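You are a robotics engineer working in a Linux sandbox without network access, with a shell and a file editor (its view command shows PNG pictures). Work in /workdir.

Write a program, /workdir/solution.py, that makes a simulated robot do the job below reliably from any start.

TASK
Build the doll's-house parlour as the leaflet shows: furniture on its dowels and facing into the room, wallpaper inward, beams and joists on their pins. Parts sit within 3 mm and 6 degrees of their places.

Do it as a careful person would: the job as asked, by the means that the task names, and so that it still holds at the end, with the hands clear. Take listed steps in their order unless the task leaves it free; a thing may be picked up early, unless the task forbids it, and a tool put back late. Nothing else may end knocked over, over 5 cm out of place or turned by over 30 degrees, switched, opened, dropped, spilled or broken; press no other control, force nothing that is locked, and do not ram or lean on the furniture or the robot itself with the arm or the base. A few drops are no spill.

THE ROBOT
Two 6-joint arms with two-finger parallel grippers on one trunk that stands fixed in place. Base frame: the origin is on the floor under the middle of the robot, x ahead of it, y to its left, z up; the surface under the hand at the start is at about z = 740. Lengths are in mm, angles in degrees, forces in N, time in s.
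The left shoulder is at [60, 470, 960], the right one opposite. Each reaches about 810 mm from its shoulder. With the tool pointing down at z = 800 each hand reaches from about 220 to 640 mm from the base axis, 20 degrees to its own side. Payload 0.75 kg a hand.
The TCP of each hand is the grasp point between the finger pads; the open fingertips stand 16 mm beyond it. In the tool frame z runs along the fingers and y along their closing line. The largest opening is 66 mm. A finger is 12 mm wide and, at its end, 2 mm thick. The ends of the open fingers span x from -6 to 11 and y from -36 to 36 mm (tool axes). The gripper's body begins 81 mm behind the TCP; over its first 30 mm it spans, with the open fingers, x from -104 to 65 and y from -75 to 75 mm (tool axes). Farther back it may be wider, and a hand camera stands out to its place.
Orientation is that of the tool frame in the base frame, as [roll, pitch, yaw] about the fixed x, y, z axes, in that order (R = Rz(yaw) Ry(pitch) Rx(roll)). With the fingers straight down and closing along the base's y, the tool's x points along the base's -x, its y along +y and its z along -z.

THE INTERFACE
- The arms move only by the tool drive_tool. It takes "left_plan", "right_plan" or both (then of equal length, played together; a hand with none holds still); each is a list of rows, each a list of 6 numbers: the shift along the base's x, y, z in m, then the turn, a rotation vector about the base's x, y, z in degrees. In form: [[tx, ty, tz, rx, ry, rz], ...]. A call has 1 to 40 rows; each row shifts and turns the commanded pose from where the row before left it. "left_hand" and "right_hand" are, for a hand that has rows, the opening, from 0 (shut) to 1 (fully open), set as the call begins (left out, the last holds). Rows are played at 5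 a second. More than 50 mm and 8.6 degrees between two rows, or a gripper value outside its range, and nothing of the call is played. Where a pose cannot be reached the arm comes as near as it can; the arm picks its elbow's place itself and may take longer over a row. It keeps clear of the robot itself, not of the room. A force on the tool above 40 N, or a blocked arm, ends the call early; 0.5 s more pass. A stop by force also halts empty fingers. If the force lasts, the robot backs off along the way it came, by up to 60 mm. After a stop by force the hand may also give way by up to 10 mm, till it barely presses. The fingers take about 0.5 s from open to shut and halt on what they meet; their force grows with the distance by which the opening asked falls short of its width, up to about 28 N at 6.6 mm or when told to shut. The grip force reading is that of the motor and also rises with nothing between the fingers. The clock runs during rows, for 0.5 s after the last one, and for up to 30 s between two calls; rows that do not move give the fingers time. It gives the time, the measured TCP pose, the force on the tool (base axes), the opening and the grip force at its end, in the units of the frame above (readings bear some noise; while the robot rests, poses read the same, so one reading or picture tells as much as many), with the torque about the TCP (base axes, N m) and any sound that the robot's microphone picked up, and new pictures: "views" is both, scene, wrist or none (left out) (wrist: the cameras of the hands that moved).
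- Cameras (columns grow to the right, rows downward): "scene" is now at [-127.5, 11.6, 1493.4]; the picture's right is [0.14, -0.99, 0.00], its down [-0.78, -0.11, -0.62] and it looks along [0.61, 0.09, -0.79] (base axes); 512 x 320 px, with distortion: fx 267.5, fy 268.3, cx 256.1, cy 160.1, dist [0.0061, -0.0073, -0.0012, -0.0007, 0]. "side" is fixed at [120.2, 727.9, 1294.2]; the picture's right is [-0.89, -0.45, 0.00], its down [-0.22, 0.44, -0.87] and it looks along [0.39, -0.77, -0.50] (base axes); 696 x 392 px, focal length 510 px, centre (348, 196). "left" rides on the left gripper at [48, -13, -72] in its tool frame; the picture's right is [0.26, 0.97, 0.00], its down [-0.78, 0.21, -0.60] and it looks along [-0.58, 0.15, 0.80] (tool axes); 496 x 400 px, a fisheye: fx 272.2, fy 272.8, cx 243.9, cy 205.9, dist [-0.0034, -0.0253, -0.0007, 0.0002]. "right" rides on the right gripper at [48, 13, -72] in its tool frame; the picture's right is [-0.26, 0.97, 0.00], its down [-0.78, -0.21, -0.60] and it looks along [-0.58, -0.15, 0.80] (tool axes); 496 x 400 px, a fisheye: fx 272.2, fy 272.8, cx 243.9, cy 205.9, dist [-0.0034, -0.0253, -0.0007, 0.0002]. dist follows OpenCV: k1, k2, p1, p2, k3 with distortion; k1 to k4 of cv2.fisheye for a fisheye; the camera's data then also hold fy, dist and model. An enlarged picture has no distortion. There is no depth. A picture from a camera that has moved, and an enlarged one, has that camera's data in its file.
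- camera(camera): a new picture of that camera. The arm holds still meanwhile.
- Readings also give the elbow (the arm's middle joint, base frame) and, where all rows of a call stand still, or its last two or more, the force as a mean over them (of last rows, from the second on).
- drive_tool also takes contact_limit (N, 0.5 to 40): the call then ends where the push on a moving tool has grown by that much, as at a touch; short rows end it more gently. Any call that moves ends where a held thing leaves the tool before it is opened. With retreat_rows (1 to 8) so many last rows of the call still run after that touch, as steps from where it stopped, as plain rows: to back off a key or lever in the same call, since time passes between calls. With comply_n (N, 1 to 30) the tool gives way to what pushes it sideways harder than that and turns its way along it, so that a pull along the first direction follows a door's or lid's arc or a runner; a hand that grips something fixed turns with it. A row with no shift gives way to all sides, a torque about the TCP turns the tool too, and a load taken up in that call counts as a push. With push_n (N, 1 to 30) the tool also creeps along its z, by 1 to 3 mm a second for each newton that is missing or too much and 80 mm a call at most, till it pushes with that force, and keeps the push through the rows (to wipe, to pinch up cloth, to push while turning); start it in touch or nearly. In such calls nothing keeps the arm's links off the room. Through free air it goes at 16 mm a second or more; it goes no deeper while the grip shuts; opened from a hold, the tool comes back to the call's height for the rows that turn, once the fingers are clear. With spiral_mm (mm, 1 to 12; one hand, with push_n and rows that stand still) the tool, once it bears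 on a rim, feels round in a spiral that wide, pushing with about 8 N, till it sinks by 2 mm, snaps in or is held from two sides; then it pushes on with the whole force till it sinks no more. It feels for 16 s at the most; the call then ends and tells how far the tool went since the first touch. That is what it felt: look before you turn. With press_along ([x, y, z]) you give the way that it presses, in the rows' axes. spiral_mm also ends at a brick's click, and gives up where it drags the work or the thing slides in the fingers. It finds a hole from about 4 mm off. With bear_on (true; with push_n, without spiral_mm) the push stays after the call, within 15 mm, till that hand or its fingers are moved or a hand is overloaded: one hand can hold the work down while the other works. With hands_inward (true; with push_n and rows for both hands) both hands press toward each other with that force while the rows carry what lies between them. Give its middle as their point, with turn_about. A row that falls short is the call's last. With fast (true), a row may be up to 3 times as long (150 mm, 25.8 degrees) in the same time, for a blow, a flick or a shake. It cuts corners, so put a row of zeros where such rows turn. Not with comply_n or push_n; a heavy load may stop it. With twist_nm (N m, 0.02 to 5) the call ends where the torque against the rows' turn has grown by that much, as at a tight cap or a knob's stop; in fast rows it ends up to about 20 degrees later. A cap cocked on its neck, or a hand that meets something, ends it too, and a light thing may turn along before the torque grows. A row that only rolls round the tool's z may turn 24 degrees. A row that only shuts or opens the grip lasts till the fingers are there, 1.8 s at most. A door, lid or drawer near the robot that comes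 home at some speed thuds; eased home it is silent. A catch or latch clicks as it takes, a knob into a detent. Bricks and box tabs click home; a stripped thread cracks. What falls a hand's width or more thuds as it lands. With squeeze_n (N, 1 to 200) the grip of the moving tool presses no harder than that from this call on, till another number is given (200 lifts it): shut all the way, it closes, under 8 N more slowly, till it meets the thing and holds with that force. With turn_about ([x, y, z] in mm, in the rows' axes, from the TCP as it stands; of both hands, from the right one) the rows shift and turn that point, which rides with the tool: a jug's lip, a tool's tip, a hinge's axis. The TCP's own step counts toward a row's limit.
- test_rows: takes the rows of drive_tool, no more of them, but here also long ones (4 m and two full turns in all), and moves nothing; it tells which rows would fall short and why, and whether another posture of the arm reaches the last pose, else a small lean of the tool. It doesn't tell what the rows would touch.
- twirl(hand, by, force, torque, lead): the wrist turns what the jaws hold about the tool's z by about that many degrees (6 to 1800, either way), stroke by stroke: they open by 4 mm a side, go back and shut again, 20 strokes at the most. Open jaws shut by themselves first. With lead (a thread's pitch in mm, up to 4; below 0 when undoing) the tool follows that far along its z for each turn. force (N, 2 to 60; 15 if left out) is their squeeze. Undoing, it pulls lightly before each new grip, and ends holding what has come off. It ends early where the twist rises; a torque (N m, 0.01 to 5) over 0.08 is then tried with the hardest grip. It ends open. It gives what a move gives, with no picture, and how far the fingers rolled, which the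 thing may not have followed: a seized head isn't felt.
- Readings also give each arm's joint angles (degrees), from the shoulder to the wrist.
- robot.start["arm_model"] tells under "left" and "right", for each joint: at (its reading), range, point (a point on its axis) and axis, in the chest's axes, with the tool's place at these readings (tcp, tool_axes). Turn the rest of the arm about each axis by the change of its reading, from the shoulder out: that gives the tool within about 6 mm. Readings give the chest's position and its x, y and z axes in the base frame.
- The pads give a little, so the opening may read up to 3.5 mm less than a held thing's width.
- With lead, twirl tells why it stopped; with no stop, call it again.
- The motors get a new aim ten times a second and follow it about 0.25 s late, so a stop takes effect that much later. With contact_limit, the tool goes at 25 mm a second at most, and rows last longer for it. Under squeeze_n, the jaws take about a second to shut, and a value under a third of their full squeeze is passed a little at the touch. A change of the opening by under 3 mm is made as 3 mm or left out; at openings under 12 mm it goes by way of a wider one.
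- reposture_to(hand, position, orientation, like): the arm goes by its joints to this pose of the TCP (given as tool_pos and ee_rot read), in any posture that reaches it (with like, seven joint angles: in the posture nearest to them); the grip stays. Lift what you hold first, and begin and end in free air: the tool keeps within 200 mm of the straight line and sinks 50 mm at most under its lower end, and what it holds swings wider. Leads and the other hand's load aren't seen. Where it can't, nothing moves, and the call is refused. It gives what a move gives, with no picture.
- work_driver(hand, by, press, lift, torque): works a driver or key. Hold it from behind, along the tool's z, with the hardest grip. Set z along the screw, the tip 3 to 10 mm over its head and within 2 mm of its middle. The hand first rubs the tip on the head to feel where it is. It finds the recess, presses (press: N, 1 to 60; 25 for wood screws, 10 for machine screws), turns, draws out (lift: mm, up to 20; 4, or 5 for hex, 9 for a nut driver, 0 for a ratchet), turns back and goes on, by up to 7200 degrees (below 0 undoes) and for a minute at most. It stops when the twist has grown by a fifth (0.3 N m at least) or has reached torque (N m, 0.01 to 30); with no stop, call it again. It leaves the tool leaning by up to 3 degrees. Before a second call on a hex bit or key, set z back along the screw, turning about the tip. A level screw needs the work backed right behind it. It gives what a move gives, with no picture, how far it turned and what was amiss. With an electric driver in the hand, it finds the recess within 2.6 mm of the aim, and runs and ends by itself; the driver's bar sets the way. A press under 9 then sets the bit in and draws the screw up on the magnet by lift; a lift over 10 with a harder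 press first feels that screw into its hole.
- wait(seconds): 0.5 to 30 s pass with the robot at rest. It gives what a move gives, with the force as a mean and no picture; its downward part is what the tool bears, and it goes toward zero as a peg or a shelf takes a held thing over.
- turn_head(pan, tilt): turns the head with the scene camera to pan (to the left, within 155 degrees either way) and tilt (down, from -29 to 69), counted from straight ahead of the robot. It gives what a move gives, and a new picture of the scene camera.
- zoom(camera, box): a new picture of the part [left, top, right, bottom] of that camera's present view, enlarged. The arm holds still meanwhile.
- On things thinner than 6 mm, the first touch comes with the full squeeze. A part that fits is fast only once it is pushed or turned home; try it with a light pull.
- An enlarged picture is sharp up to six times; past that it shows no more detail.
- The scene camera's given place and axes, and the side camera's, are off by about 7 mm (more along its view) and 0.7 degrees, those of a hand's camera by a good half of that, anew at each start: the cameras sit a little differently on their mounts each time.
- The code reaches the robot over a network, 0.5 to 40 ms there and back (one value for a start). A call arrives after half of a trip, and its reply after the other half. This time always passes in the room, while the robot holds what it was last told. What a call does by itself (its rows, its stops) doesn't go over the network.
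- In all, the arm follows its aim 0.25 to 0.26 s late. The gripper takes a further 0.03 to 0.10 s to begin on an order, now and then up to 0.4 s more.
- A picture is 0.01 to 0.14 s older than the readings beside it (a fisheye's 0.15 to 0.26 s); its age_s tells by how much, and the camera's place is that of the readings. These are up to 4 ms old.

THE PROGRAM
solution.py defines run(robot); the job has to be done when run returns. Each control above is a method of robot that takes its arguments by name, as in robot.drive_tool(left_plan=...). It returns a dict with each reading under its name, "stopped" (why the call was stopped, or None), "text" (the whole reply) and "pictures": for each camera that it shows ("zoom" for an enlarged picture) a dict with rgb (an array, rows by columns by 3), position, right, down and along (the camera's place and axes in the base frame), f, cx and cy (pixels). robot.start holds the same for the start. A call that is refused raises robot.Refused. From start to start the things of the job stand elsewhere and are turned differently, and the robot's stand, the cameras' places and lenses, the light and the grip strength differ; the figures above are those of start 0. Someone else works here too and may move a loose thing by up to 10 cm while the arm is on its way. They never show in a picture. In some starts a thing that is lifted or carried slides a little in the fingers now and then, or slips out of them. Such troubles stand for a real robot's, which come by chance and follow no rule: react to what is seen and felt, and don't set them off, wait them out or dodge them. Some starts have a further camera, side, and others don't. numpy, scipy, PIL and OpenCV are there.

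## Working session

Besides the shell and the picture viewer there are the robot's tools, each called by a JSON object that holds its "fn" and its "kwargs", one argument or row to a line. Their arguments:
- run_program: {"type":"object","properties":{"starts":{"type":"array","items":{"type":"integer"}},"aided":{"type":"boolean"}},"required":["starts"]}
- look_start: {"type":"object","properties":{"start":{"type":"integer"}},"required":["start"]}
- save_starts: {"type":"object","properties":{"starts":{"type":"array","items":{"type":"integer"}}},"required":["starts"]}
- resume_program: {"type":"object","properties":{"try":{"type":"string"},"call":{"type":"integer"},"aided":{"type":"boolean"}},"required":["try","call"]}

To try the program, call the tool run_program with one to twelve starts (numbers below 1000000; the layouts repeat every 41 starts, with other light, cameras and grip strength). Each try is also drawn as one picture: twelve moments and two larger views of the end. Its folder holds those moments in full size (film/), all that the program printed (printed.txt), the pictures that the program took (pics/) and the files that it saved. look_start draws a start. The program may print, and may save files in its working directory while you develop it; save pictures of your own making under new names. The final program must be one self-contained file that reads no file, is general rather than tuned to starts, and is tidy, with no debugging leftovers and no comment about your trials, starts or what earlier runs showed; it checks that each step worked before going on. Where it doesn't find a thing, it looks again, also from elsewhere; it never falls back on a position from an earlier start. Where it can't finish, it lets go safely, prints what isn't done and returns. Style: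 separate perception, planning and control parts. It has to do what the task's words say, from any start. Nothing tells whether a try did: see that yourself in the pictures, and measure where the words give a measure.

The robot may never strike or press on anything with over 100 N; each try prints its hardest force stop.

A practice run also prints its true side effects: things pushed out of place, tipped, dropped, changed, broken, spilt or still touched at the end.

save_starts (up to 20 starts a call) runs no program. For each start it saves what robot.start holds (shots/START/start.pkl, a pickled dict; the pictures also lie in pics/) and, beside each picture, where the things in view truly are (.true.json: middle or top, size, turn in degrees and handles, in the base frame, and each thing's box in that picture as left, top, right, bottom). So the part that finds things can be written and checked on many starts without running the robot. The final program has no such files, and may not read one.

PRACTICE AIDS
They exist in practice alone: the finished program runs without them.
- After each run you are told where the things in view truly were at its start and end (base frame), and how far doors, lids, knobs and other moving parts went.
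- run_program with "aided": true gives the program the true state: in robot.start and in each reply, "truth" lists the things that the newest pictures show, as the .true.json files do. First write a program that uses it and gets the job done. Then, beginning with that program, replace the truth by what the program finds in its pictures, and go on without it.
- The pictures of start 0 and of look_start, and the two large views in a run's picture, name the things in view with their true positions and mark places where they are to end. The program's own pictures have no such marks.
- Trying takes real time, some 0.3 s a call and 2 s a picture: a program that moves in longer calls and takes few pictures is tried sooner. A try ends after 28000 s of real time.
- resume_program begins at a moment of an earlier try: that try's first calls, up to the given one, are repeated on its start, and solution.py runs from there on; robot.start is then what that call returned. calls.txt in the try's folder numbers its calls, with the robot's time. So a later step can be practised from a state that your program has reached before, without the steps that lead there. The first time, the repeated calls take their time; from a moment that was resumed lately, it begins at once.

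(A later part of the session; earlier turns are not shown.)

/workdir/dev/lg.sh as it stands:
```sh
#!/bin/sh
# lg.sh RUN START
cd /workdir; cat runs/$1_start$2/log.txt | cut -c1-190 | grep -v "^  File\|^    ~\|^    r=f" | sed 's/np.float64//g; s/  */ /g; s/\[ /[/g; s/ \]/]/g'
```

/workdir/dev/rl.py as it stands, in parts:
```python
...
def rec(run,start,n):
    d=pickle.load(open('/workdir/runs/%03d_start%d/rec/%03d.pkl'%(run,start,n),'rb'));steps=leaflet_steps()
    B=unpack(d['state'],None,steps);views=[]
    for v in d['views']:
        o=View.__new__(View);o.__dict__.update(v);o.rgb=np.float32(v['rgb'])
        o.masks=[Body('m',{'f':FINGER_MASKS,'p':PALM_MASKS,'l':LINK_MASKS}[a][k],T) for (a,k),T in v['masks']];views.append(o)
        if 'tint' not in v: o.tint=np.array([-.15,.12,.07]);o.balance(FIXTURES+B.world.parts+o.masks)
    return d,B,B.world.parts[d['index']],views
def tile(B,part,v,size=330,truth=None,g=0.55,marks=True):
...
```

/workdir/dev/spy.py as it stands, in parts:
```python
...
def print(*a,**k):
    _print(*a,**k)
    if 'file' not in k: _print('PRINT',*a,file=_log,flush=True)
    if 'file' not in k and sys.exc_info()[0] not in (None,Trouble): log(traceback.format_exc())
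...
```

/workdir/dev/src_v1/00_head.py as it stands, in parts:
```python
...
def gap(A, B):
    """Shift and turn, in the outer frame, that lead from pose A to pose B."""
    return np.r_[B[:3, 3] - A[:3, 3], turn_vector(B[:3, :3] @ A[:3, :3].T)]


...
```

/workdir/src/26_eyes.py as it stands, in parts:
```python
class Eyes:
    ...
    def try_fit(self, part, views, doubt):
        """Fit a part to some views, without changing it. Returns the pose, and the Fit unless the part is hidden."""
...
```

```bash
cd /workdir; dev/lg.sh 029 49 | sed -n '314,360p'; dev/lg.sh 029 49 | sed -n '1,32p'
```

```text
RECOVER c281
 open l 41.3 -> 41.3 grip 0.1 F [-0.8 0.4 -1.2]
 open r 66.0 -> 65.5 grip 0.0 F [0.2 0.1 -0.8]
 fit#87 post free d [0. 0. 0. 0. 0. 0.] ('sh 0.42 b1', [47]) at [-65.4 406.6 9.] lean 80.0 yaw 2.5 ERR [34.2 27.1 -50.5] tilt 80/0 yaw 3/-90
 SEARCH post None c292
 travel l err [0.63 2.59 -0.68 0.19 0.14 0.04] q [51. 13. 92. -9. 52. 27.] t 524 c293
 look l [0.71 2.17 -0.39 0.25 -0.04 0.01] sd [0.37 0.35 0.38 0.06 0.07 0.05]
 SEARCH post None c293
 travel l err [3.37 -2. 3.8 -0.46 -0.58 0.39] q [41. -10. 117. -9. 61. 46.] t 528 c294
 look l [0.84 0.64 0.2 0.13 -0.13 -0.02] sd [0.42 0.46 0.36 0.07 0.08 0.05]
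 fit#88 post free d [33.1 107.4 -32.7 7.1 50.4 170.4] ('sh 0.47 b50', [65]) at [-117.6 440.3 -1.2] lean 73.6 yaw 73.7 ERR [11.2 40.1 -54.7] tilt 74/0 yaw 74/-90
 SEARCH post (array([-133.8, 390.1, 14.3]), 'lean 74 yaw 74') c294
PART post c295 cpu 130 wall 802
 plan post 4.0 ['l w18 at[0 0 92] tilt30 az-180', 'r w18 at[0 0 48] tilt70 az0'] 2.3s
 plan post 4.0 ['l w18 at[0 0 92] tilt30 az-180', 'r w18 at[0 0 48] tilt70 az0'] 1.1s
 plan post 5.0 ['l w18 at[6 0 55] tilt6 az-104', 'r w18 at[0 0 92] tilt90 az-90'] 1.0s
 look l [0.17 1.27 -0.27 0.25 0.03 -0.14] sd [0.5 0.48 0.32 0.09 0.1 0.06]
 GONE [('post', array([-134., 390., 14.]))]
 rec5 post GONE ERR [11.2 40.1 -54.7] tilt 74/0 yaw 74/-90
PRINT At the post: the post has been moved
RECOVER c297
 open l 41.0 -> 41.0 grip 0.0 F [-0.9 -0.1 0.3]
 fit#89 post free d [0. 0. 0. 0. 0. 0.] ('sh 0.42 b-4', [48]) at [-67.5 404.8 9.7] lean 79.8 yaw 2.7 ERR [32.1 25.2 -49.5] tilt 80/0 yaw 3/-90
 SEARCH post None c306
 travel l err [-1.79 0.49 -4.82 -0.07 0.2 -0.05] q [52. 13. 93. -9. 51. 27.] t 549 c307
 SEARCH post None c307
 travel l err [-0.63 1.36 -0.86 0.25 0.18 0.07] q [41. -10. 118. -9. 61. 46.] t 553 c308
 look l [0.43 0.89 0.12 0.21 -0.04 -0.04] sd [0.42 0.46 0.35 0.07 0.08 0.05]
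 fit#90 post free d [-38.5 -104.1 28. -14. -42.8 -171.7] ('sh 0.51 b76', [72]) at [-149.1 343.8 27.3] lean 104.7 yaw 74.2 ERR [14. 43.8 -55.6] tilt 105/0 yaw 74/-90
 SEARCH post (array([-131. , 393.8, 13.4]), 'lean 105 yaw 74') c308
PART post c309 cpu 141 wall 833
 plan post 4.0 ['l w18 at[0 0 92] tilt30 az-180', 'r w18 at[0 0 48] tilt70 az0'] 1.5s
 plan post 4.0 ['l w18 at[0 0 92] tilt30 az-180', 'r w18 at[0 0 48] tilt70 az0'] 1.9s
 plan post 4.8 ['l w18 at[6 0 85] tilt15 az67', 'r w18 at[0 0 48] tilt70 az-90'] 1.4s
 look l [0.7 1.09 -0.41 0.24 0.09 -0.11] sd [0.48 0.48 0.33 0.09 0.1 0.05]
 GONE [('post', array([-131., 394., 13.]))]
 rec6 post GONE ERR [14. 43.8 -55.6] tilt 105/0 yaw 74/-90
PRINT At the post: the post has been moved
RECOVER c311
 open l 41.0 -> 41.0 grip 0.0 F [0. 0. -0.3]
 fit#91 post free d [6.1 -2.6 -0.6 0.1 -1.1 1.2] ('sh 0.49 b71', [60]) at [-149.4 342.6 27.6] lean 101.1 yaw 37.7 ERR [37.7 26.3 -52.1] tilt 101/0 yaw 38/-90
 SEARCH post (array([-107.3, 376.3, 16.9]), 'lean 101 yaw 38') c320
PART post c320 cpu 150 wall 855
 plan post 4.0 ['l w18 at[0 0 92] tilt30 az-180', 'r w18 at[0 0 48] tilt70 az0'] 0.9s
 plan post 4.0 ['l w18 at[0 0 92] tilt70 az-89', 'r w18 at[0 0 48] tilt70 az90'] 0.8s
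 plan post 5.3 ['l w18 at[0 0 48] tilt41 az-142', 'r w18 at[0 0 92] tilt30 az-90'] 0.9s
 look l [-0.42 1.06 -1.79 0.39 -0.02 0.01] sd [0.55 0.42 0.47 0.08 0.12 0.06]
ORIGIN [460. 20. 750.]
 fit#1 post free d [1.9 0.3 0.1 0.1 -0.4 0.6] ('sh 0.81 b173', [75]) at [-144.8 194.1 14.1] lean 0.4 yaw -89.4 ERR [-0.1 -0.1 0.1] tilt 0/0 yaw -89/-90
 fit#2 post free d [0.4 0.3 -0. 0.2 -0.4 0.5] ('sh 0.76 b177', [81]) at [-144.6 246.3 14.] lean 0.4 yaw -89.5 ERR [0. 0.1 -0.] tilt 0/0 yaw -90/-90
 fit#3 post free d [0.4 0.4 -0. 0.3 -0.3 0.8] ('sh 0.71 b154', [71]) at [-144.6 298.4 14.] lean 0.4 yaw -89.2 ERR [0.1 0.2 -0.] tilt 0/0 yaw -89/-90
 fit#4 post free d [-1.2 1.3 -0. 0.2 -0.2 -0.2] ('sh 0.77 b168', [74]) at [-144.6 350.4 14.] lean 0.3 yaw -90.2 ERR [0.2 0.2 -0.1] tilt 0/0 yaw -90/-90
 fit#5 door wall free d [-3.1 -3.9 -0.4 -0.6 -1.4 -0.4] ('sh 0.92 b409', [144]) at [-46.3 271.4 -0.4] lean 1.5 yaw -90.4 ERR [-0.8 -0.1 -0.6] tilt 1/2 yaw -90/-90
 fit#6 window wall free d [-5. -1.2 -0.1 -0.4 3.1 -0.4] ('sh 0.83 b167', [75]) at [23.8 271.5 -0.1] lean 3.2 yaw -90.4 ERR [-1. -0.1 -0.3] tilt 3/2 yaw -90/-90
 fit#7 long wall free d [-0.3 0.4 0. 0.6 1.2 -0.1] ('sh 0.80 b132', [65]) at [96.7 272.8 0.] lean 1.3 yaw -90.1 ERR [1.1 0.3 -0.2] tilt 1/2 yaw -90/-90
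 fit#8 joist free d [0.4 -1.4 0.1 -0.1 -0.2 -0.3] ('sh 0.95 b215', [63]) at [-36.6 -275. 7.9] lean 0.2 yaw -90.3 ERR [-0.6 0. 0.2] tilt 0/0 yaw -90/-90
 fit#9 joist free d [0. -0.8 0. -0.1 -0.3 -0.2] ('sh 0.96 b226', [63]) at [6. -275.8 7.8] lean 0.3 yaw -90.2 ERR [0. 0.2 0.2] tilt 0/0 yaw -90/-90
 fit#10 beam free d [0.1 -1.4 0. -0.5 0.1 -0.4] ('sh 0.88 b205', [74]) at [54.1 -275. 7.8] lean 0.5 yaw -90.4 ERR [0.1 0.1 0.3] tilt 0/0 yaw -90/-90
 fit#11 beam free d [2.4 -0.5 0.1 -0. -1. 0.] ('sh 0.80 b117', [56]) at [102.4 -275.1 7.9] lean 1.0 yaw -90.0 ERR [0.2 -0.1 0.4] tilt 1/0 yaw -90/-90
 fit#12 table free d [-0.7 0.2 -0. 0. -0.1 0.5] ('sh 0.87 b241', [76]) at [-177. -216. -0.] lean 0.1 yaw 6.8 ERR [-0. -0. 0.5] tilt 0/0 yaw 7/46
 SEARCH table (array([-177. , -216. , 16.5]), 'lean 0 yaw 7') c9
 fit#13 fireplace free d [0.6 -1. 0. -0.1 0.1 1.2] ('sh 0.81 b290', [112]) at [-151.2 -72. 0.] lean 0.1 yaw -135.9 ERR [-0.2 0.1 -0.1] tilt 0/0 yaw -136/-136
 SEARCH fireplace (array([-151.2, -71.9, 25.9]), 'lean 0 yaw -136') c10
 fit#14 clock free d [0. -0.4 0. -0.2 -0.1 -3.3] ('sh 0.86 b265', [94]) at [-92.1 -352.1 0.] lean 0.2 yaw -89.5 ERR [-0.2 0. 0.5] tilt 0/0 yaw -90/-90
 SEARCH clock (array([-92.2, -352. , 42.5]), 'lean 0 yaw -90') c11
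 fit#15 armchair free d [-0.6 -0.3 -0. -0.1 -0.2 -3.2] ('sh 0.87 b163', [50]) at [-90.7 -430.2 -10.] lean 0.2 yaw 130.7 ERR [0.2 -0.2 -0.1] tilt 0/0 yaw 131/131
 SEARCH armchair (array([-90.8, -430.2, 11.9]), 'lean 0 yaw 131') c12
 fit#16 dresser free d [-0.1 0.2 -0. -0.8 3.3 -0.8] ('sh 0.74 b110', [74]) at [-166. -421.3 13.] lean 90.0 yaw 12.8 ERR [-1.3 0.2 -0.] tilt 90/90 yaw 13/-88
 SEARCH dresser (array([-157.3, -459.8, 13.]), 'lean 90 yaw 13') c13
 travel l err [-3.75 -2.02 -3.96 0.48 0.24 -0.25] q [53. 16. 95. -13. 48. 30.] t 46 c14
 open l 40 -> 40.0 grip 0.1 F [0.7 -0.8 0.1]
 open l 18 -> 18.0 grip 0.0 F [0. -1.4 0.1]
 look l [7.6 0.77 3.35 1.46 -1.78 0.13] sd [0.61 0.52 0.64 0.08 0.14 0.08]
 travel l err [2.3 0.57 2.32 -0.35 0.26 0.19] q [37. 2. 115. 33. 37. -53.] t 53 c17
 look l [-0.34 -0.59 -1.16 0.09 0.5 -0.38] sd [0.61 0.43 0.68 0.09 0.12 0.08]
 travel r err [-3.39 -0.01 -0.76 -0.3 0.18 0.24] q [56. 23. 83. -13. 52. 31.] t 62 c19
 open r 40 -> 40.0 grip 0.1 F [0.5 0.6 -0.8]
 open r 18 -> 18.0 grip 0.0 F [-0.9 -0.3 -0.2]
 look r [2.85 14.67 5.46 0.66 -2.14 2.78] sd [0.61 0.59 0.61 0.1 0.14 0.08]
```

```bash
cd /workdir; dev/lg.sh 029 49 | grep -n "GONE\|PRINT\|SEARCH\|RECOVER\|^PART\|INSPECT" | head -30; for s in 42 47 53 54 55 57 58 61 66 68 69; do echo == $s; dev/lg.sh 029 $s | grep "GONE\|PRINT\|INSPECT" | cut -c1-150 | head -14; done
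```

```text
14: SEARCH table (array([-177. , -216. , 16.5]), 'lean 0 yaw 7') c9
16: SEARCH fireplace (array([-151.2, -71.9, 25.9]), 'lean 0 yaw -136') c10
18: SEARCH clock (array([-92.2, -352. , 42.5]), 'lean 0 yaw -90') c11
20: SEARCH armchair (array([-90.8, -430.2, 11.9]), 'lean 0 yaw 131') c12
22: SEARCH dresser (array([-157.3, -459.8, 13.]), 'lean 90 yaw 13') c13
35:PART fireplace c26 cpu 40 wall 182
81:PART dresser c65 cpu 52 wall 292
138:PART clock c115 cpu 67 wall 417
178: GONE [('post', array([-145., 350., 69.]))]
179: rec2 post GONE ERR [0.2 0.2 -0.1] tilt 0/0 yaw -90/-90
181: SEARCH post None c161
185: SEARCH post None c162
189: SEARCH post (array([-138.7, 372.8, 22.6]), 'lean 90 yaw 172') c163
190:PART table c164 cpu 85 wall 528
226: GONE [('post', array([-139., 373., 23.]))]
227: rec3 post GONE ERR [6.3 22.8 -46.4] tilt 90/0 yaw 172/-90
229: SEARCH post (array([-107.4, 376.7, 16.6]), 'lean 102 yaw 49') c207
230:PART armchair c207 cpu 98 wall 607
265:PART post c240 cpu 105 wall 671
306:PART post c279 cpu 118 wall 768
311: GONE [('post', array([-107., 377., 17.]))]
312: rec4 post GONE ERR [37.6 26.7 -52.4] tilt 102/0 yaw 49/-90
313:PRINT At the post: the post has been moved
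314:RECOVER c281
318: SEARCH post None c292
321: SEARCH post None c293
325: SEARCH post (array([-133.8, 390.1, 14.3]), 'lean 74 yaw 74') c294
326:PART post c295 cpu 130 wall 802
331: GONE [('post', array([-134., 390., 14.]))]
332: rec5 post GONE ERR [11.2 40.1 -54.7] tilt 74/0 yaw 74/-90
== 42
PRINT [] c642 cpu 206 wall 1575
== 47
PRINT At the post: the post does not go in
PRINT At the post: the post is not where it was
PRINT At the post: no way to bring a post to its place
PRINT At the post: no way to bring a post to its place
PRINT At the post: no way to bring a post to its place
PRINT At the post: no way to bring a post to its place
PRINT At the post: no way to bring a post to its place
PRINT At the post: no way to bring a post to its place
PRINT At the post: no way to bring a post to its place
PRINT ['post', 'long wall', 'window wall', 'door wall', 'beam', 'beam', 'joist', 'joist'] c491 cpu 142 wall 1240
== 53
== 54
== 55
PRINT At the dresser: the fingers missed the dresser
PRINT At the long wall: the left arm fell short
 GONE [('post', array([65., 101., 73.]))]
 rec4 post GONE ERR [0.9 -3.3 -0.] tilt 0/3 yaw -1/0
 INSPECT post {'clear': np.True_, 'absent': np.False_} [63.87 101.12 17.96] c449
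 INSPECT post {'clear': np.True_, 'absent': np.False_} [63.84 101.29 18.37] c452
PRINT At the post: no clear way for the left hand
 INSPECT post {'clear': np.True_, 'absent': np.False_} [64.01 101.44 18.05] c458
PRINT At the post: no clear way for the left hand
 INSPECT post {'clear': np.True_, 'absent': np.False_} [63.9 101.51 17.91] c464
PRINT At the post: no clear way for the left hand
 INSPECT post {'clear': np.True_, 'absent': np.False_} [63.9 101.43 17.95] c470
PRINT At the post: no clear way for the left hand
 INSPECT post {'clear': np.True_, 'absent': np.False_} [63.94 101.51 17.95] c476
== 57
== 58
PRINT At the fireplace: the fireplace lies otherwise than was thought
PRINT At the beam: the right arm stopped: stopped in row 6 (right hand): the held thing left the tool; the commanded pose is now the measured one
PRINT [] c718 cpu 248 wall 1760
== 61
PRINT At the table: the right arm fell short
 GONE [('armchair', array([-141., -423., 17.]))]
 rec1 armchair GONE ERR [5. 2.4 1.2] tilt 13/19 yaw 132/16
PRINT At the armchair: the armchair has been moved
PRINT At the door wall: the left arm stopped: stopped in row 11 (left hand): the held thing left the tool; the commanded pose is now the measured one
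PRINT At the door wall: no way to bring a door wall to its place
PRINT At the door wall: no way to bring a door wall to its place
PRINT At the door wall: no way to bring a door wall to its place
PRINT At the door wall: no way to bring a door wall to its place
PRINT At the door wall: no way to bring a door wall to its place
PRINT At the door wall: no way to bring a door wall to its place
PRINT ['door wall', 'beam', 'beam', 'joist', 'joist'] c510 cpu 211 wall 1338
== 66
PRINT At the fireplace: the fireplace does not show in the right hand
PRINT At the fireplace: the fireplace does not show in the right hand
PRINT At the fireplace: the fireplace does not show in the right hand
PRINT At the fireplace: the fireplace does not show in the right hand
PRINT At the fireplace: the fireplace does not show in the right hand
PRINT At the fireplace: the fireplace does not show in the right hand
PRINT At the fireplace: the fireplace does not show in the right hand
PRINT ['fireplace', 'dresser', 'clock', 'table', 'armchair', 'post', 'post', 'post', 'post', 'long wall', 'window wall', 'door wall', 'beam', 'beam', 
== 68
== 69
PRINT [] c665 cpu 229 wall 1679
```

```bash
cd /workdir/dev; cat > t.py <<'E'
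from rl import *
d,B,p,views=rec(29,49,2)
at,fit=B.eyes.try_fit(p,views,p.doubt/3);print(fit.backing,fit.share,fit.count,gap(p.pose,at))
v=views[0];cv2.imwrite('/workdir/v/a.png',np.hstack([cv2.resize(v.rgb[...,::-1].astype(np.uint8),None,fx=500/v.size[1],fy=500/v.size[1]),tile(B,p,v,500)]))
print(v.size,v.focal,[h.q for h in B.world.hands])
E
OMP_NUM_THREADS=1 python3 t.py
```

```text
-9.715302610343088 0.19185456772380682 2.043579102784566 [-0.71 -0.24 -0.03 -0.03  0.26  0.08]
[512 320] [763.3 763.3] [array([  67.92,   46.07,   88.61,  -95.68,   49.42, -122.9 ]), array([ 33.4 ,  49.63,  57.8 ,  30.04,  60.29, -67.37])]
```

View /workdir/v/a.png

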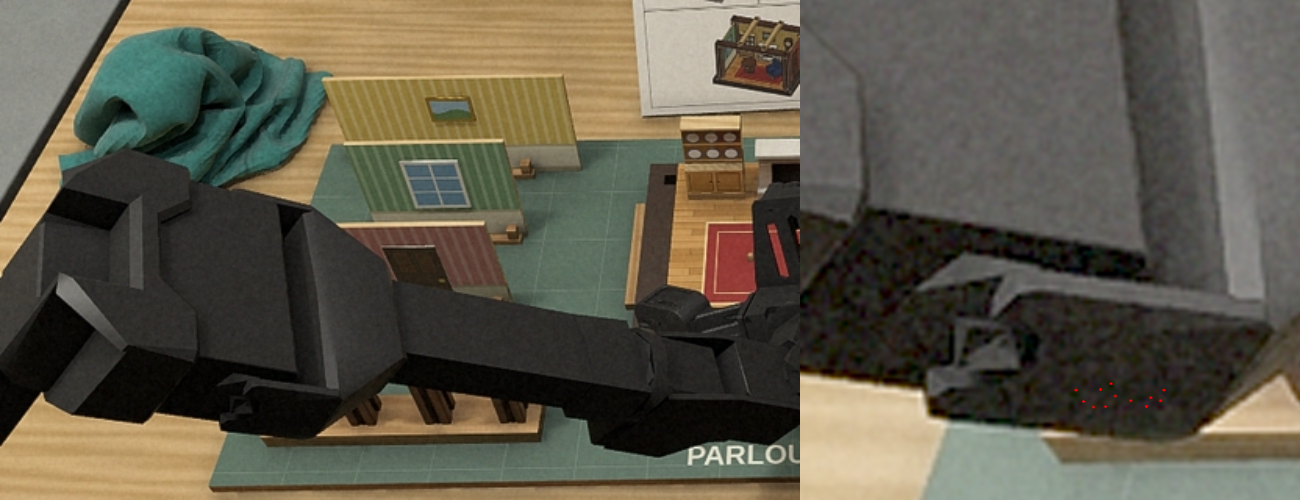

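```bash
cd /workdir; dev/lg.sh 029 55 | grep -n "" | awk -F: '/PART long wall/{f=1} f' | head -60
```

```text
451:PART long wall c404 cpu 121 wall 951
452: plan long wall 22.2 ['l w4 at[-87 0 105] tilt80 az-90 skew-15'] 1.9s
453: look l [1.02 0.76 0.37 -0.1 -0.01 0.23] sd [0.67 1.08 0.81 0.08 0.16 0.09]
454: travel l err [0.68 -0.72 -0.22 0. 0.04 -0.07] q [-14. 64. 54. 82. 86. -120.] t 683 c407
455: look l [-0.29 -0.27 0.39 -0. -0.06 0.02] sd [0.6 1.01 0.66 0.08 0.15 0.09]
456: fit#119 long wall free d [-0.5 -0.5 0.1 -0.3 0.2 -0.3] ('sh 0.86 b653', [144, 152]) at [95.4 271.8 0.2] lean 2.1 yaw -90.0 ERR [0.6 -0.1 -0.] tilt 2/2 yaw -90/-90
457: glide l by [5.2 -17.9 -4.2] err [-0.55 -3. -0.91 -0.01 0.28 -0.18] F [-0.7 0.2 -1.4] op 18.0
458: look l [0. -0.24 0.3 0.02 -0.04 0.01] sd [0.57 0.98 0.63 0.09 0.15 0.09]
459: fit#120 long wall free d [-0.6 -0. 0.1 0.1 0.5 -0.] ('sh 0.81 b249', [149]) at [94.8 271.8 0.3] lean 2.6 yaw -90.1 ERR [0.5 -0.2 0.1] tilt 3/2 yaw -90/-90
460: glide l by [4.5 -10.3 -1.6] err [-0.28 -0.91 0.16 -0.29 0.07 -0.12] F [-0.8 -0.7 0.3] op 18.0
461: look l [0.27 0.07 0.11 -0.01 0. 0.01] sd [0.57 0.97 0.61 0.09 0.15 0.09]
462: fit#121 long wall free d [0. -0.1 0. -0.1 0. 0.] ('sh 0.75 b215', [139]) at [94.8 271.8 0.4] lean 2.6 yaw -90.1 ERR [0.5 -0.2 0.2] tilt 3/2 yaw -90/-90
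463: open l 0 -> 5.8 grip 26.4 F [-1.5 0.3 0.7]
464: open l 0 -> 5.8 grip 25.7 F [-1.9 0.5 0.2]
465: closed left 4.0 5.8 c412
466: glide l by [-1. 3.8 28.7] err [-3.69 -8.93 -2.43 0.07 0.92 -1.33] F [-0.3 -0.2 -1.2] op 4.3
467: look l [0.31 -0.19 0.13 -0. 0.01 0.01] sd [0.57 0.97 0.65 0.08 0.14 0.09]
468: fit#122 long wall held d [-15.5 14.6 -14.5 8.9 5.8 -4.6] ('sh 0.59 b264', [50, 152]) at [95.6 283.9 11.3] lean 11.5 yaw -82.2 ERR [5.9 1.9 -4.9] tilt 12/9 yaw -82/-86
469: rec3 long wall BAD 
470: SLIDE long wall tool axes [1.45 1.42 2.87 4.98 10.03 -2.82] down [0.98 0.02 0.18] c414
471: plan long wall 17.5 ['l w4 at[-89 -2 107] tilt80 az-77 skew-15'] 0.5s
472: fit long wall [65. 0. 18.] c414
473: look l [0. 0. 0. 0. 0. 0.] sd [0.73 0.87 0.99 0.14 0.18 0.15]
474: travel l err [2.33 1.93 -3.44 0.1 0.09 -0.04] q [15. 57. 47. 96. 72. -111.] t 700 c416
475: look l [0. 0. 0. 0. 0. 0.] sd [0.74 0.88 0.98 0.15 0.18 0.16]
476: fit#123 long wall held d [12.7 10.5 -5.9 4.6 -3.4 4.6] ('sh 0.67 b234', [77, 157]) at [79.8 12.6 131.5] lean 5.7 yaw -85.3 ERR [1.1 0.1 -1.] tilt 6/6 yaw -85/-85
477: SLIDE long wall tool axes [-0.32 -0.46 -1.13 -4.34 4.51 3.76] down [1. -0.06 -0.01] c417
478: look l [0. 0. 0. 0. 0. 0.] sd [0.77 0.89 1.08 0.15 0.19 0.16]
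479: travel l err [-0.26 -0.89 -1.01 0.01 0.24 0.23] q [15. 63. 38. 99. 77. -105.] t 705 c419
480: look l [0. 0. 0. 0. 0. 0.] sd [0.78 0.89 1.07 0.16 0.19 0.16]
481: fit#124 long wall held d [0.2 0.4 0.5 0. -0.1 0.2] ('sh 0.79 b449', [110, 171]) at [64.9 -0.5 140.5] lean 0.1 yaw -89.6 ERR [1.3 -0.5 -0.7] tilt 0/1 yaw -90/-89
482: travel r err [-0.14 -0.09 1.92 0.18 -0.18 -0.16] q [34. 40. 55. 20. 46. -149.] t 722 c422
483: look l [0. 0. 0. 0. 0. 0.] sd [0.78 0.89 1.07 0.16 0.19 0.16]
484: look r [-0.28 0.04 -1.64 -0.01 0.38 0.05] sd [0.45 0.38 0.4 0.06 0.08 0.05]
485: fit#125 long wall held d [-1.1 -0.2 -0.4 0.2 0.4 0.1] ('sh 0.83 b895', [111, 170, 185]) at [64.3 -0.6 142.6] lean 0.4 yaw -89.6 ERR [0.8 -0.7 -0.6] tilt 0/0 yaw -90/-89
486: glide l by [0.8 0.8 -9.9] err [0.19 -1.18 1.45 -0.16 -0.28 0.07] F [1. 0.4 -0.5] op 2.9
487: look l [0. 0. 0. 0. 0. 0.] sd [0.78 0.89 1.09 0.16 0.19 0.16]
488: fit#126 long wall held d [0.1 -0.1 0.1 0. 0. 0.1] ('sh 0.82 b840', [108, 167, 185]) at [65.9 -1.6 134.8] lean 0.3 yaw -89.9 ERR [0.9 -0.5 -0.4] tilt 0/0 yaw -90/-90
489: glide l by [-0.2 1.4 -2.6] err [-1.24 -1.29 0.79 -0. -0.14 -0.2] F [2.5 -0.7 -0.4] op 2.9
490: glide l by [1.2 1.3 -0.8] err [-0.67 -1.29 0.8 0.07 0. -0.11] F [-4.4 1.7 -0.7] op 2.9
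491: glide l by [0.7 1.3 -0.8] err [-0.55 -1.09 1.1 -0.01 -0.11 -0.09] F [1.1 -0.1 -0.5] op 2.9
492: glide l by [0.5 1.1 -7.1] err [-1.3 -0.73 -7.29 0.31 0.63 -0.2] F [-2.1 0.2 -1.2] op 2.9
493: ENGAGE long wall True [-2.83 -0.15 100.2 0.31 0.63 -0.2] e40 s-19 l6 c432
494: glide l by [3.1 0.7 -14.5] err [-1.03 -1.12 -0.21 -0.04 0. -0.19] F [1.6 0.4 -1.9] op 2.9
495: glide l by [1. 1.1 -13.9] err [-0.51 -1.18 2.29 -0.04 -0.3 -0.11] F [3.4 -1.6 -0.8] op 2.9
496: glide l by [0.5 1.2 -13.9] err [-0.97 -0.89 6.79 -0.16 -0.79 -0.01] F [-8. 2.6 0.5] op 2.9
497: look l [0. 0. 0. 0. 0. 0.] sd [0.81 0.9 1.17 0.16 0.2 0.16]
498: fit#127 long wall held d [-1. 0.1 0.1 0.3 0.4 -0.] ('sh 0.85 b975', [107, 164, 176]) at [66.3 -1.1 85.6] lean 0.4 yaw -90.0 ERR [0.2 -1.2 -0.6] tilt 0/0 yaw -90/-90
499: TEXT ['left hand out of reach, approached as far as the arm can: row 1 (row 1: joint 2 at its end (1 is at the shoulder); short by 7.0 mm and 1.0 degrees)']
500: CIRCLE (0.8, 3) from [-0.5 -1.13 1.] to [-0.48 -1.14 1.1]
501: TEXT ['left hand out of reach, approached as far as the arm can: row 2 (row 2: joint 2 at its end (1 is at the shoulder); short by 5.0 mm and 0.0 degrees)']
502: glide l by [1.2 1.3 -14.2] err [-2.96 0.13 4.07 0.12 0.21 0.06] F [-2.1 -0.1 0.3] op 2.9
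503: TEXT ['left hand out of reach, approached as far as the arm can: row 1 (row 1: joint 2 at its end (1 is at the shoulder); short by 8.0 mm and 0.0 degrees)']
504:PRINT At the long wall: the left arm fell short
505:RECOVER c441
506: open r 66.0 -> 65.5 grip 0.1 F [-0.8 -1. -0.2]
507: GONE [('post', array([65., 101., 73.]))]
508: rec4 post GONE ERR [0.9 -3.3 -0.] tilt 0/3 yaw -1/0
509: travel r err [0.84 -0.63 -0.64 -0.36 -0.01 -0.06] q [45. 61. 31. 5. 45. -64.] t 758 c448
510: look r [0.9 1.37 0.06 0.31 -0.12 0.14] sd [0.32 0.33 0.44 0.07 0.1 0.06]
```

```bash
cd /workdir; dev/lg.sh 029 47 | grep -n "" > /tmp/l47; n=$(grep "does not go in" /tmp/l47 | head -1 | cut -d: -f1); awk -F: -v n=$n '$1<n && / fit post/{k=$1} END{print k, n}' /tmp/l47; k=$(awk -F: -v n=$n '$1<n && / fit post/{k=$1} END{print k}' /tmp/l47); sed -n "$((k-3)),$((k+42))p" /tmp/l47 | cut -c1-170; echo ...; sed -n "$((n-3)),$((n+50))p" /tmp/l47 | cut -c1-170
```

```text
245 314
242: look l [-0.11 0. 0.04 -0.01 0.04 -0.02] sd [0.51 0.75 0.57 0.1 0.11 0.14]
243: fit#67 post held d [0.1 -0.1 0.2 -0.1 -0.1 -0.3] ('sh 0.72 b142', [79]) at [-145.9 192.3 44.2] lean 1.0 yaw -92.9 ERR [2.2 0.3 0.2] tilt 1/0 yaw -93/-90
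244: plan post 0.1 ['l w18 at[0 1 98] tilt71 az-2'] 0.1s
245: fit post [65. 100. 18.] c213
246: look l [0. 0. 0. 0. 0. 0.] sd [0.97 1.08 1.26 0.24 0.2 0.22]
247: travel l err [0.28 1.14 5.53 -0.33 -0.19 -0.18] q [51. 61. 44. -78. 47. 92.] t 359 c215
248: look l [0. 0. 0. 0. 0. 0.] sd [1. 1.08 1.34 0.24 0.21 0.23]
249: fit#68 post held d [-0.4 0.3 -0. 0.1 0.2 0.3] ('sh 0.78 b150', [83]) at [65.3 100.8 47.5] lean 0.2 yaw -89.9 ERR [2.2 -0. -1.5] tilt 0/1 yaw -90/-88
250: rec1 post BAD 
251: travel l err [-1.45 -0.04 -1.59 0.22 0.09 -0.14] q [51. 62. 45. -79. 46. 92.] t 361 c217
252: look l [0. 0. 0. 0. 0. 0.] sd [1.01 1.08 1.35 0.24 0.21 0.23]
253: fit#69 post held d [-0.4 -0. -0. -0. 0.2 -0.] ('sh 0.78 b158', [85]) at [63. 100.3 40.4] lean 0.3 yaw -90.2 ERR [1.3 0.1 -1.6] tilt 0/1 yaw -90/-88
254: travel r err [-0.6 1.28 -0.98 0.23 0.28 -0.07] q [24. 38. 91. 88. 34. -110.] t 364 c219
255: look l [0. 0. 0. 0. 0. 0.] sd [1.01 1.08 1.35 0.24 0.21 0.23]
256: fit#70 post held d [-1.6 0.5 0.3 0. 0.3 0.2] ('sh 0.71 b217', [86, 46]) at [61.3 100.6 41.1] lean 0.6 yaw -89.9 ERR [-0. 0.5 -0.9] tilt 1/1 yaw -90/-88
257: glide l by [2.5 -0.5 -7.2] err [-0.83 -0.29 2.81 -0.18 -0.02 0.15] F [-1.9 1.9 0.6] op 17.1
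258: look l [0. 0. 0. 0. 0. 0.] sd [1.01 1.08 1.38 0.25 0.21 0.23]
259: fit#71 post held d [0.1 0.2 -0.3 0.1 -0.2 0.] ('sh 0.72 b211', [89, 38]) at [64.3 99.6 36.6] lean 0.2 yaw -89.8 ERR [0.2 0.7 -1.4] tilt 0/1 yaw -90/-88
260: glide l by [1. 0.2 -9.6] err [0.14 -1.71 0.41 -0.49 -0.4 -0.03] F [1.4 -1.5 2.1] op 17.1
261: CIRCLE (0.8, 3) from [0.87 -2.6 0.43] to [0.06 -1.74 0.59]
262: CIRCLE (3, 5.5) from [0.06 -1.74 0.59] to [1.07 1.11 -0.25]
263: ENGAGE post False [1.07 1.11 8.75 -0.08 -0.13 0.14] e0 s0 l0 c228
264: glide l by [-0.8 -1.2 7.3] err [0.03 -0.22 -1.15 -0.19 -0.12 0.08] F [-0.2 0.7 -1.2] op 16.9
265: glide l by [-0. 0.2 1.2] err [-0.39 0.29 -0.04 -0.15 -0.07 0.08] F [-2.7 4. -0.5] op 16.9
266: look l [0. 0. 0. 0. 0. 0.] sd [1.01 1.09 1.38 0.25 0.21 0.23]
267: fit#72 post held d [-2.8 1.7 0.5 0.8 1.3 0.9] ('sh 0.69 b206', [88, 40]) at [61.9 101.7 34.4] lean 1.4 yaw -89.0 ERR [0.2 1.1 -1.6] tilt 1/3 yaw -89/-90
268: glide l by [0.7 -0.5 -1.5] err [-0.09 -1.08 -2.41 0.23 0.37 -0.09] F [-2.4 3.3 -0.8] op 16.9
269: glide l by [0.1 1.1 2.4] err [-0.21 -0.72 -3.79 0.26 0.09 -0.28] F [2.9 -3. -1.] op 16.9
270: glide l by [0.2 0.7 -2.2] err [-0.04 -0.64 0.53 -0.2 -0.6 -0.2] F [3.4 -4.1 1.9] op 16.9
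271: CIRCLE (0.8, 3) from [1.04 -1. 0.56] to [1.68 0.23 0.59]
272: CIRCLE (3, 5.5) from [1.68 0.23 0.59] to [0.21 0.08 0.17]
273: ENGAGE post False [0.21 0.08 9.17 -0.33 0.03 -0.03] e0 s0 l0 c237
274: glide l by [-0.3 -0.7 6.8] err [-0.67 0.3 -2.23 0.11 -0.08 -0.23] F [3.5 -2.8 -0.4] op 16.9
275: glide l by [0.7 -0.3 2.2] err [-0.67 0.27 -2.44 0.02 0. -0.23] F [3. -3.3 -1.6] op 16.9
276: look l [0. 0. 0. 0. 0. 0.] sd [1.02 1.08 1.38 0.25 0.21 0.23]
277: fit#73 post held d [-3.4 0.1 0.3 -0. 1.9 0.5] ('sh 0.67 b188', [84, 37]) at [60.9 100.4 31.9] lean 1.9 yaw -89.7 ERR [0.8 1.4 -1.2] tilt 2/4 yaw -90/-91
278: glide l by [0.6 -0.4 1.1] err [0.05 1.42 -0.17 0.04 0.32 0.33] F [-2.7 3.5 0.2] op 16.9
279: glide l by [-0.1 -1.4 0.2] err [-1.8 -1.59 -4.25 0.24 0.4 -0.15] F [-1.7 2.2 0.2] op 16.9
280: glide l by [1.8 1.6 4.2] err [-1.2 -0.38 -3.27 0.35 0.25 0.08] F [-1.3 1.5 0.6] op 16.9
281: glide l by [1.2 0.4 -2.7] err [1.09 -0.37 0.3 -0.13 -0.3 -0.02] F [-0.7 1.4 2.8] op 16.9
282: CIRCLE (0.8, 3) from [1.63 -0.6 0.31] to [1.5 0.28 0.33]
283: CIRCLE (3, 5.5) from [1.5 0.28 0.33] to [1.28 1.09 0.27]
284: ENGAGE post False [1.28 1.09 9.27 0.09 0.08 0.08] e0 s0 l0 c247
285: glide l by [-1.4 -0.9 6.7] err [0.85 0.72 -0.4 0.33 0.25 0.07] F [-2.9 3.7 0.] op 16.9
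286: glide l by [-0.9 -0.7 0.4] err [1.03 0.77 1.35 -0.08 -0.04 0.07] F [-2.3 2.2 -0.6] op 16.9
287: look l [0. 0. 0. 0. 0. 0.] sd [1.02 1.08 1.39 0.25 0.21 0.23]
...
311: CIRCLE (3, 5.5) from [0.97 0.91 -0.19] to [3.02 0.44 -0.56]
312: ENGAGE post False [3.02 0.44 8.44 0.06 -0.27 0.17] e0 s0 l0 c269
313: glide l by [-2.5 -0.3 7.6] err [1.19 0.68 -3.03 -0. 0.05 0.02] F [0.4 -1.2 -1.5] op 16.9
314:PRINT At the post: the post does not go in
315:RECOVER c270
316: open r 66.0 -> 65.9 grip 0.2 F [0.2 -0.7 0.]
317:PART post c275 cpu 88 wall 768
318: plan post 0.1 ['l w18 at[1 3 98] tilt76 az-2'] 0.1s
319: fit post [65. 100. 18.] c275
320: travel l err [0.35 0.11 -3.47 0.28 0.32 -0.03] q [51. 63. 48. -91. 45. 104.] t 473 c276
321: look l [0. 0. 0. 0. 0. 0.] sd [1.03 1.08 1.41 0.25 0.22 0.23]
322: fit#77 post held d [0.3 -0.1 0.1 0.1 0.1 0.2] ('sh 0.78 b143', [81]) at [65.1 100.6 38.6] lean 0.6 yaw -89.8 ERR [1.4 1.2 -2.4] tilt 1/3 yaw -90/-92
323: rec5 post BAD 
324: travel r err [-1.53 2.84 1.8 0.14 -0.01 0.18] q [22. 44. 70. 65. 47. 18.] t 477 c278
325: look l [0. 0. 0. 0. 0. 0.] sd [1.03 1.08 1.41 0.25 0.22 0.23]
326: look r [-0.95 -1.13 -1.62 -0.42 -0.28 0.1] sd [0.41 0.4 0.28 0.08 0.1 0.08]
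327: fit#78 post held d [-2.5 0.3 0.8 -0.1 1.3 0.2] ('sh 0.70 b219', [76, 49]) at [63. 101. 40.1] lean 1.7 yaw -89.7 ERR [0.7 1.7 -0.9] tilt 2/3 yaw -90/-92
328: glide l by [-1. -0.5 -6.2] err [0.78 0.92 -1.94 0.09 0.24 0.07] F [-0.3 0.7 -0.6] op 16.9
329: look l [0. 0. 0. 0. 0. 0.] sd [1.03 1.08 1.44 0.25 0.23 0.23]
330: fit#79 post held d [-0.1 0. -0. -0.1 0. -0.5] ('sh 0.69 b231', [87, 44]) at [65.2 101.1 32.] lean 0.3 yaw -90.5 ERR [0.5 2.1 -2.] tilt 0/1 yaw -90/-92
331: rec6 post BAD 
332: glide l by [-0.7 -1.2 1.] err [0.84 1.73 -3.01 0.14 0.17 0.05] F [1.9 -2.5 0.] op 16.9
333: glide l by [-0.8 -1.7 3.] err [0.83 1.29 5.35 -0.51 -0.27 0.28] F [-4.1 3.6 0.1] op 16.9
334: glide l by [-0.8 -1.3 -5.3] err [0.47 -0.55 2.06 -0.2 -0.2 -0.24] F [1. -1. -0.8] op 16.9
335: glide l by [-0.5 0.5 -8.1] err [0.95 -1.65 0.3 0.08 -0.68 -0.29] F [3.2 -4.6 1.3] op 16.9
336: CIRCLE (0.8, 3) from [2.16 -1.52 0.34] to [1.37 0.08 0.36]
337: CIRCLE (3, 5.5) from [1.37 0.08 0.36] to [2.77 -0.25 0.22]
338: ENGAGE post False [2.77 -0.25 9.22 0.07 -0.3 0.11] e0 s0 l0 c290
339: glide l by [-2.2 0.4 6.8] err [-2.51 -2.21 -3.23 0.16 0.05 -0.24] F [1.9 -2.5 -1.3] op 16.9
340: glide l by [2.5 2.2 3.2] err [-1.01 -0.34 -3.12 -0.08 0.05 0.02] F [2.9 -4.5 -0.6] op 16.9
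341: look l [0. 0. 0. 0. 0. 0.] sd [1.03 1.08 1.46 0.25 0.23 0.23]
342: fit#80 post held d [-1.5 0.4 0.4 0.1 1. 0.1] ('sh 0.68 b204', [85, 48]) at [62.4 99.9 31.3] lean 1.0 yaw -89.9 ERR [0.4 1.9 -1.8] tilt 1/2 yaw -90/-92
343: rec7 post BAD 
344: glide l by [0.8 0.2 1.7] err [1.24 0.34 3.33 -0.09 -0.13 0.23] F [-2.8 4.5 0.2] op 16.9
345: glide l by [-1.2 -0.3 -3.3] err [-0.35 -0.06 -5.2 0.3 0.15 -0.28] F [-1.8 0.3 -0.8] op 16.9
346: glide l by [0.3 0.1 -0.8] err [0.98 -0.53 0.51 -0.35 -0.35 0.21] F [3.5 -3.5 0.7] op 16.9
347: CIRCLE (0.8, 3) from [1.6 -1.14 0.52] to [0.2 1.52 0.61]
348: CIRCLE (3, 5.5) from [0.2 1.52 0.61] to [2.22 1.58 0.26]
349: ENGAGE post False [2.22 1.58 9.26 0.12 -0.06 0.06] e0 s0 l0 c299
350: glide l by [-2.1 -1.4 6.7] err [-0.79 1.57 -1.45 0.13 -0.04 -0.05] F [-1.1 0.8 -0.4] op 16.9
351: glide l by [0.8 -1.6 1.5] err [0.35 0.58 -0.63 -0.09 -0.02 0.01] F [2.8 -4.5 -0.8] op 16.9
352: look l [0. 0. 0. 0. 0. 0.] sd [1.03 1.09 1.47 0.26 0.23 0.23]
353: fit#81 post held d [-3. 0.4 0.5 0.2 1.7 -0.2] ('sh 0.66 b191', [83, 48]) at [62.4 100.8 33.8] lean 1.7 yaw -90.2 ERR [0. 1.8 -1.2] tilt 2/3 yaw -90/-92
354: glide l by [-0.3 -0.7 -0.9] err [0.64 -0.56 0.08 0.15 -0.29 -0.08] F [3.3 -4.1 -1.6] op 16.9
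355: glide l by [-0.6 0.6 -0.1] err [-0.27 0.43 -1.18 0.24 -0.01 -0.01] F [-2.2 2.8 -0.2] op 16.9
356: glide l by [0.3 -0.4 1.2] err [1.34 -1.22 4.97 -0.47 -0.32 0.1] F [2.3 -1.3 -0.5] op 16.9
357: glide l by [-1.3 1.2 -11.] err [0.62 0.24 0.96 0.18 -0.21 0.18] F [-1.6 4.3 2.] op 16.9
358: CIRCLE (0.8, 3) from [0.98 0.57 0.98] to [1.58 0.7 0.66]
359: CIRCLE (3, 5.5) from [1.58 0.7 0.66] to [0.63 -0.02 0.68]
360: ENGAGE post False [0.63 -0.02 9.68 0.33 -0.28 -0.24] e0 s0 l0 c309
361: glide l by [-0.1 0.6 6.3] err [-0.07 1.21 -5.24 0.25 0.38 0.19] F [0.7 -2. -1.5] op 16.9
362: glide l by [0.1 -1.2 5.2] err [-0.85 -0.78 -2.21 0.22 -0.01 -0.1] F [1.4 -2.1 -0.6] op 16.9
363: look l [0. 0. 0. 0. 0. 0.] sd [1.04 1.09 1.5 0.26 0.23 0.23]
364: fit#82 post held d [-2.5 -0.6 -9.1 -0.3 1.3 0.5] ('sh 0.64 b165', [81, 30]) at [61.7 99. 22.7] lean 1.3 yaw -89.6 ERR [-0.1 2.1 -10.3] tilt 1/2 yaw -90/-92
```

```bash
cd /workdir/dev; OMP_NUM_THREADS=1 python3 rl.py 29 47 5 6 7; ls ../runs/029_start47/ov | head -3; ls ../runs/029_start47/rec
```

```text
001.jpg
002.jpg
003.jpg
001.pkl
002.pkl
003.pkl
004.pkl
005.pkl
006.pkl
007.pkl
008.pkl
009.pkl
010.pkl
011.pkl
012.pkl
013.pkl
```

View /workdir/v/a.png

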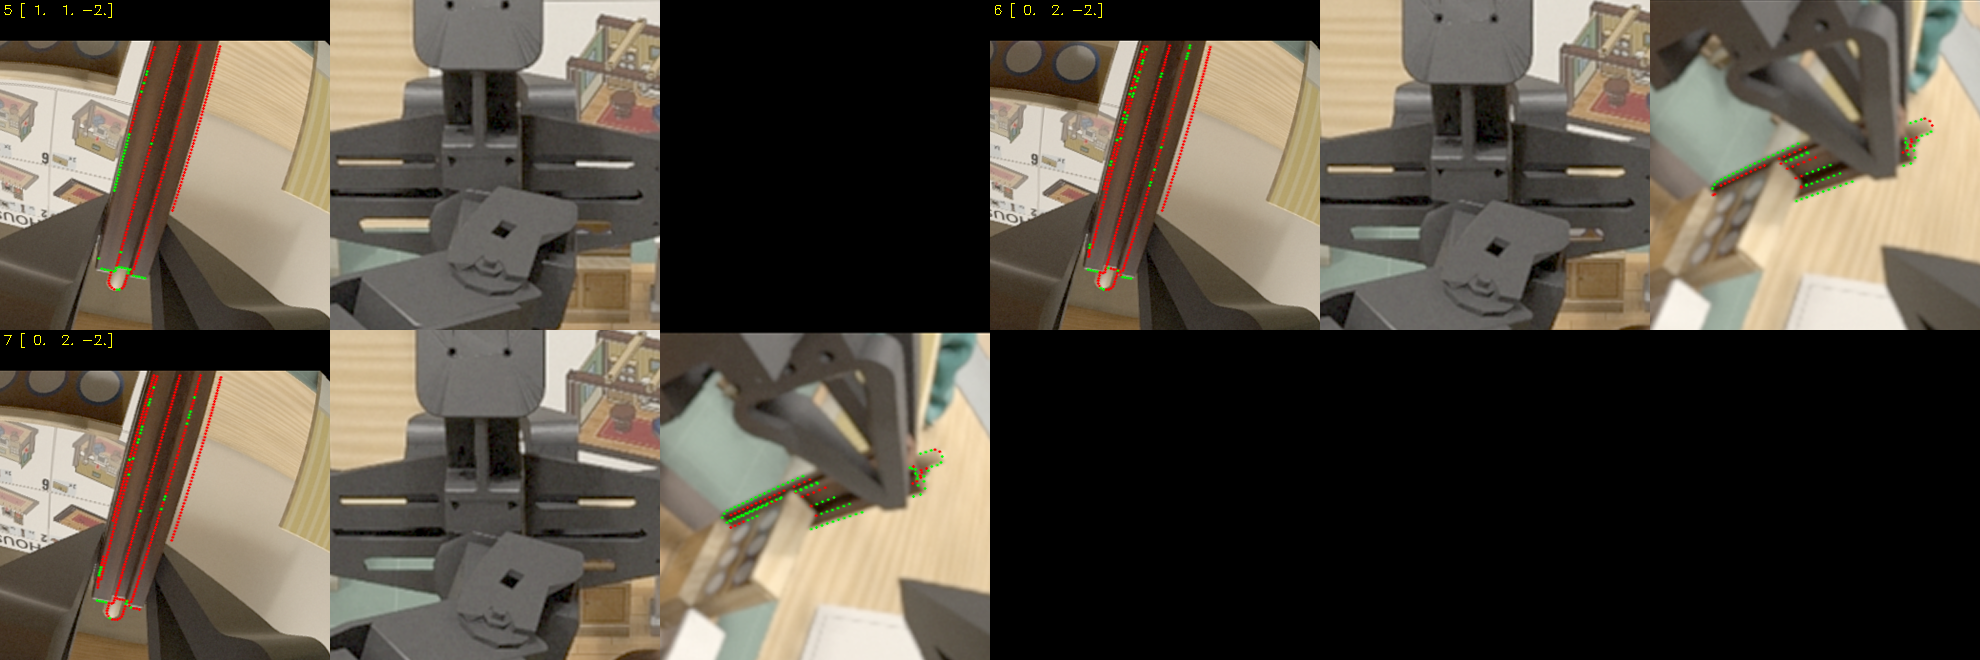

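```bash
cd /workdir; ls runs/029_start61 runs/029_start61/st | tr '\n' ' '; dev/lg.sh 029 61 | grep -n "" | awk -F: '/PART door wall/{f=1} f' | head -60 | cut -c1-200
```

```text
runs/029_start61: calls.txt film film.png learn.pkl log.txt ov pics printed.txt rec solution.py st  runs/029_start61/st: 109.pkl 119.pkl 142.pkl 145.pkl 152.pkl 162.pkl 184.pkl 186.pkl 197.pkl 207.pkl 229.pkl 239.pkl 26.pkl 267.pkl 292.pkl 317.pkl 327.pkl 353.pkl 36.pkl 363.pkl 388.pkl 399.pkl 431.pkl 442.pkl 477.pkl 488.pkl 498.pkl 500.pkl 502.pkl 504.pkl 506.pkl 508.pkl 510.pkl 61.pkl 85.pkl 514:PART door wall c477 cpu 171 wall 1216
515: plan door wall 4.7 ['l w4 at[-40 0 54] tilt71 az-90', 'r w4 at[0 0 99] tilt30 az-0'] 2.5s
516: travel l err [-1.26 -0.94 -0.69 -0.14 0.12 0.03] q [-11. 44. 103. 68. 82. -148.] t 794 c480
517: fit#127 door wall free d [2.1 0.7 0.5 0.5 -2.2 0.5] ('sh 0.81 b683', [105, 174]) at [-44.9 272. 0.4] lean 3.2 yaw -90.0 ERR [-0.1 0. 0.1] tilt 3/3 yaw -90/-90
518: glide l by [0.7 -17.8 -4.7] err [1.83 0.3 0.37 -0.19 -0.2 0.02] F [1.5 1.2 -0.9] op 17.9
519: fit#128 door wall free d [-0.3 -0.1 -0.2 -0. -0.1 -0.2] ('sh 0.65 b107', [104]) at [-45.1 271.8 0.2] lean 3.3 yaw -90.2 ERR [-0.5 -0.1 -0.1] tilt 3/3 yaw -90/-90
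520: glide l by [-1.5 -13.5 -5.3] err [-0.58 0.66 -0.15 -0.16 0.21 0.04] F [-0.7 0. -0.4] op 17.9
521: fit#129 door wall free d [0.2 0.4 -0. 0.3 0.1 0.2] ('sh 0.64 b125', [124]) at [-44.9 272.2 0.2] lean 3.2 yaw -90.1 ERR [-0.2 0. -0.1] tilt 3/3 yaw -90/-90
522: open l 0 -> 3.1 grip 21.8 F [0.5 -1. -0.9]
523: open l 0 -> 3.1 grip 22.0 F [0.9 0. -0.6]
524: closed left 4.0 3.1 c485
525: glide l by [-0.1 3.8 29.4] err [0.26 -0.48 0.28 0.17 -0.22 0.09] F [-0.4 -0.4 -1.8] op 3.1
526: fit#130 door wall held d [0.2 -0.5 0.5 -0.3 0. -0.2] ('sh 0.82 b831', [132, 186]) at [-44.5 275.5 29.9] lean 3.3 yaw -90.1 ERR [0.1 0.4 -0.4] tilt 3/3 yaw -90/-90
527: plan door wall 4.2 ['l w4 at[-40 0 53] tilt70 az-89', 'r w4 at[0 0 99] tilt30 az-0'] 1.3s
528: TEXT ['stopped in row 11 (left hand): the held thing left the tool; the commanded pose is now the measured one']
529:PRINT At the door wall: the left arm stopped: stopped in row 11 (left hand): the held thing left the tool; the commanded pose is now the measured one
530:RECOVER c488
531: open l 10.0 -> 10.1 grip 0.0 F [-0.3 0.7 -1.4]
532: open r 66.0 -> 65.5 grip 0.1 F [0.3 0.3 0.1]
533: fit#131 door wall free d [1.6 -0.6 1.3 1.2 1.1 0.6] ('sh 0.93 b620', [199]) at [-187.4 105.4 3.4] lean 81.4 yaw -95.8 ERR [0.5 -0.1 0.7] tilt 81/80 yaw -96/-96
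534: SEARCH door wall (array([-134.5, 99.9, 11.7]), 'lean 81 yaw -96') c498
535:PART door wall c498 cpu 180 wall 1281
536: plan door wall None 5.1s
537:PRINT At the door wall: no way to bring a door wall to its place
538:RECOVER c498
539:PART door wall c500 cpu 185 wall 1294
540: plan door wall None 5.5s
541:PRINT At the door wall: no way to bring a door wall to its place
542:RECOVER c500
543:PART door wall c502 cpu 191 wall 1303
544: plan door wall None 4.9s
545:PRINT At the door wall: no way to bring a door wall to its place
546:RECOVER c502
547:PART door wall c504 cpu 196 wall 1312
548: plan door wall None 6.2s
549:PRINT At the door wall: no way to bring a door wall to its place
550:RECOVER c504
551:PART door wall c506 cpu 201 wall 1322
552: plan door wall None 5.0s
553:PRINT At the door wall: no way to bring a door wall to its place
554:RECOVER c506
555:PART door wall c508 cpu 206 wall 1330
556: plan door wall None 5.0s
557:PRINT At the door wall: no way to bring a door wall to its place
558:RECOVER c508
559:PRINT ['door wall', 'beam', 'beam', 'joist', 'joist'] c510 cpu 211 wall 1338
```

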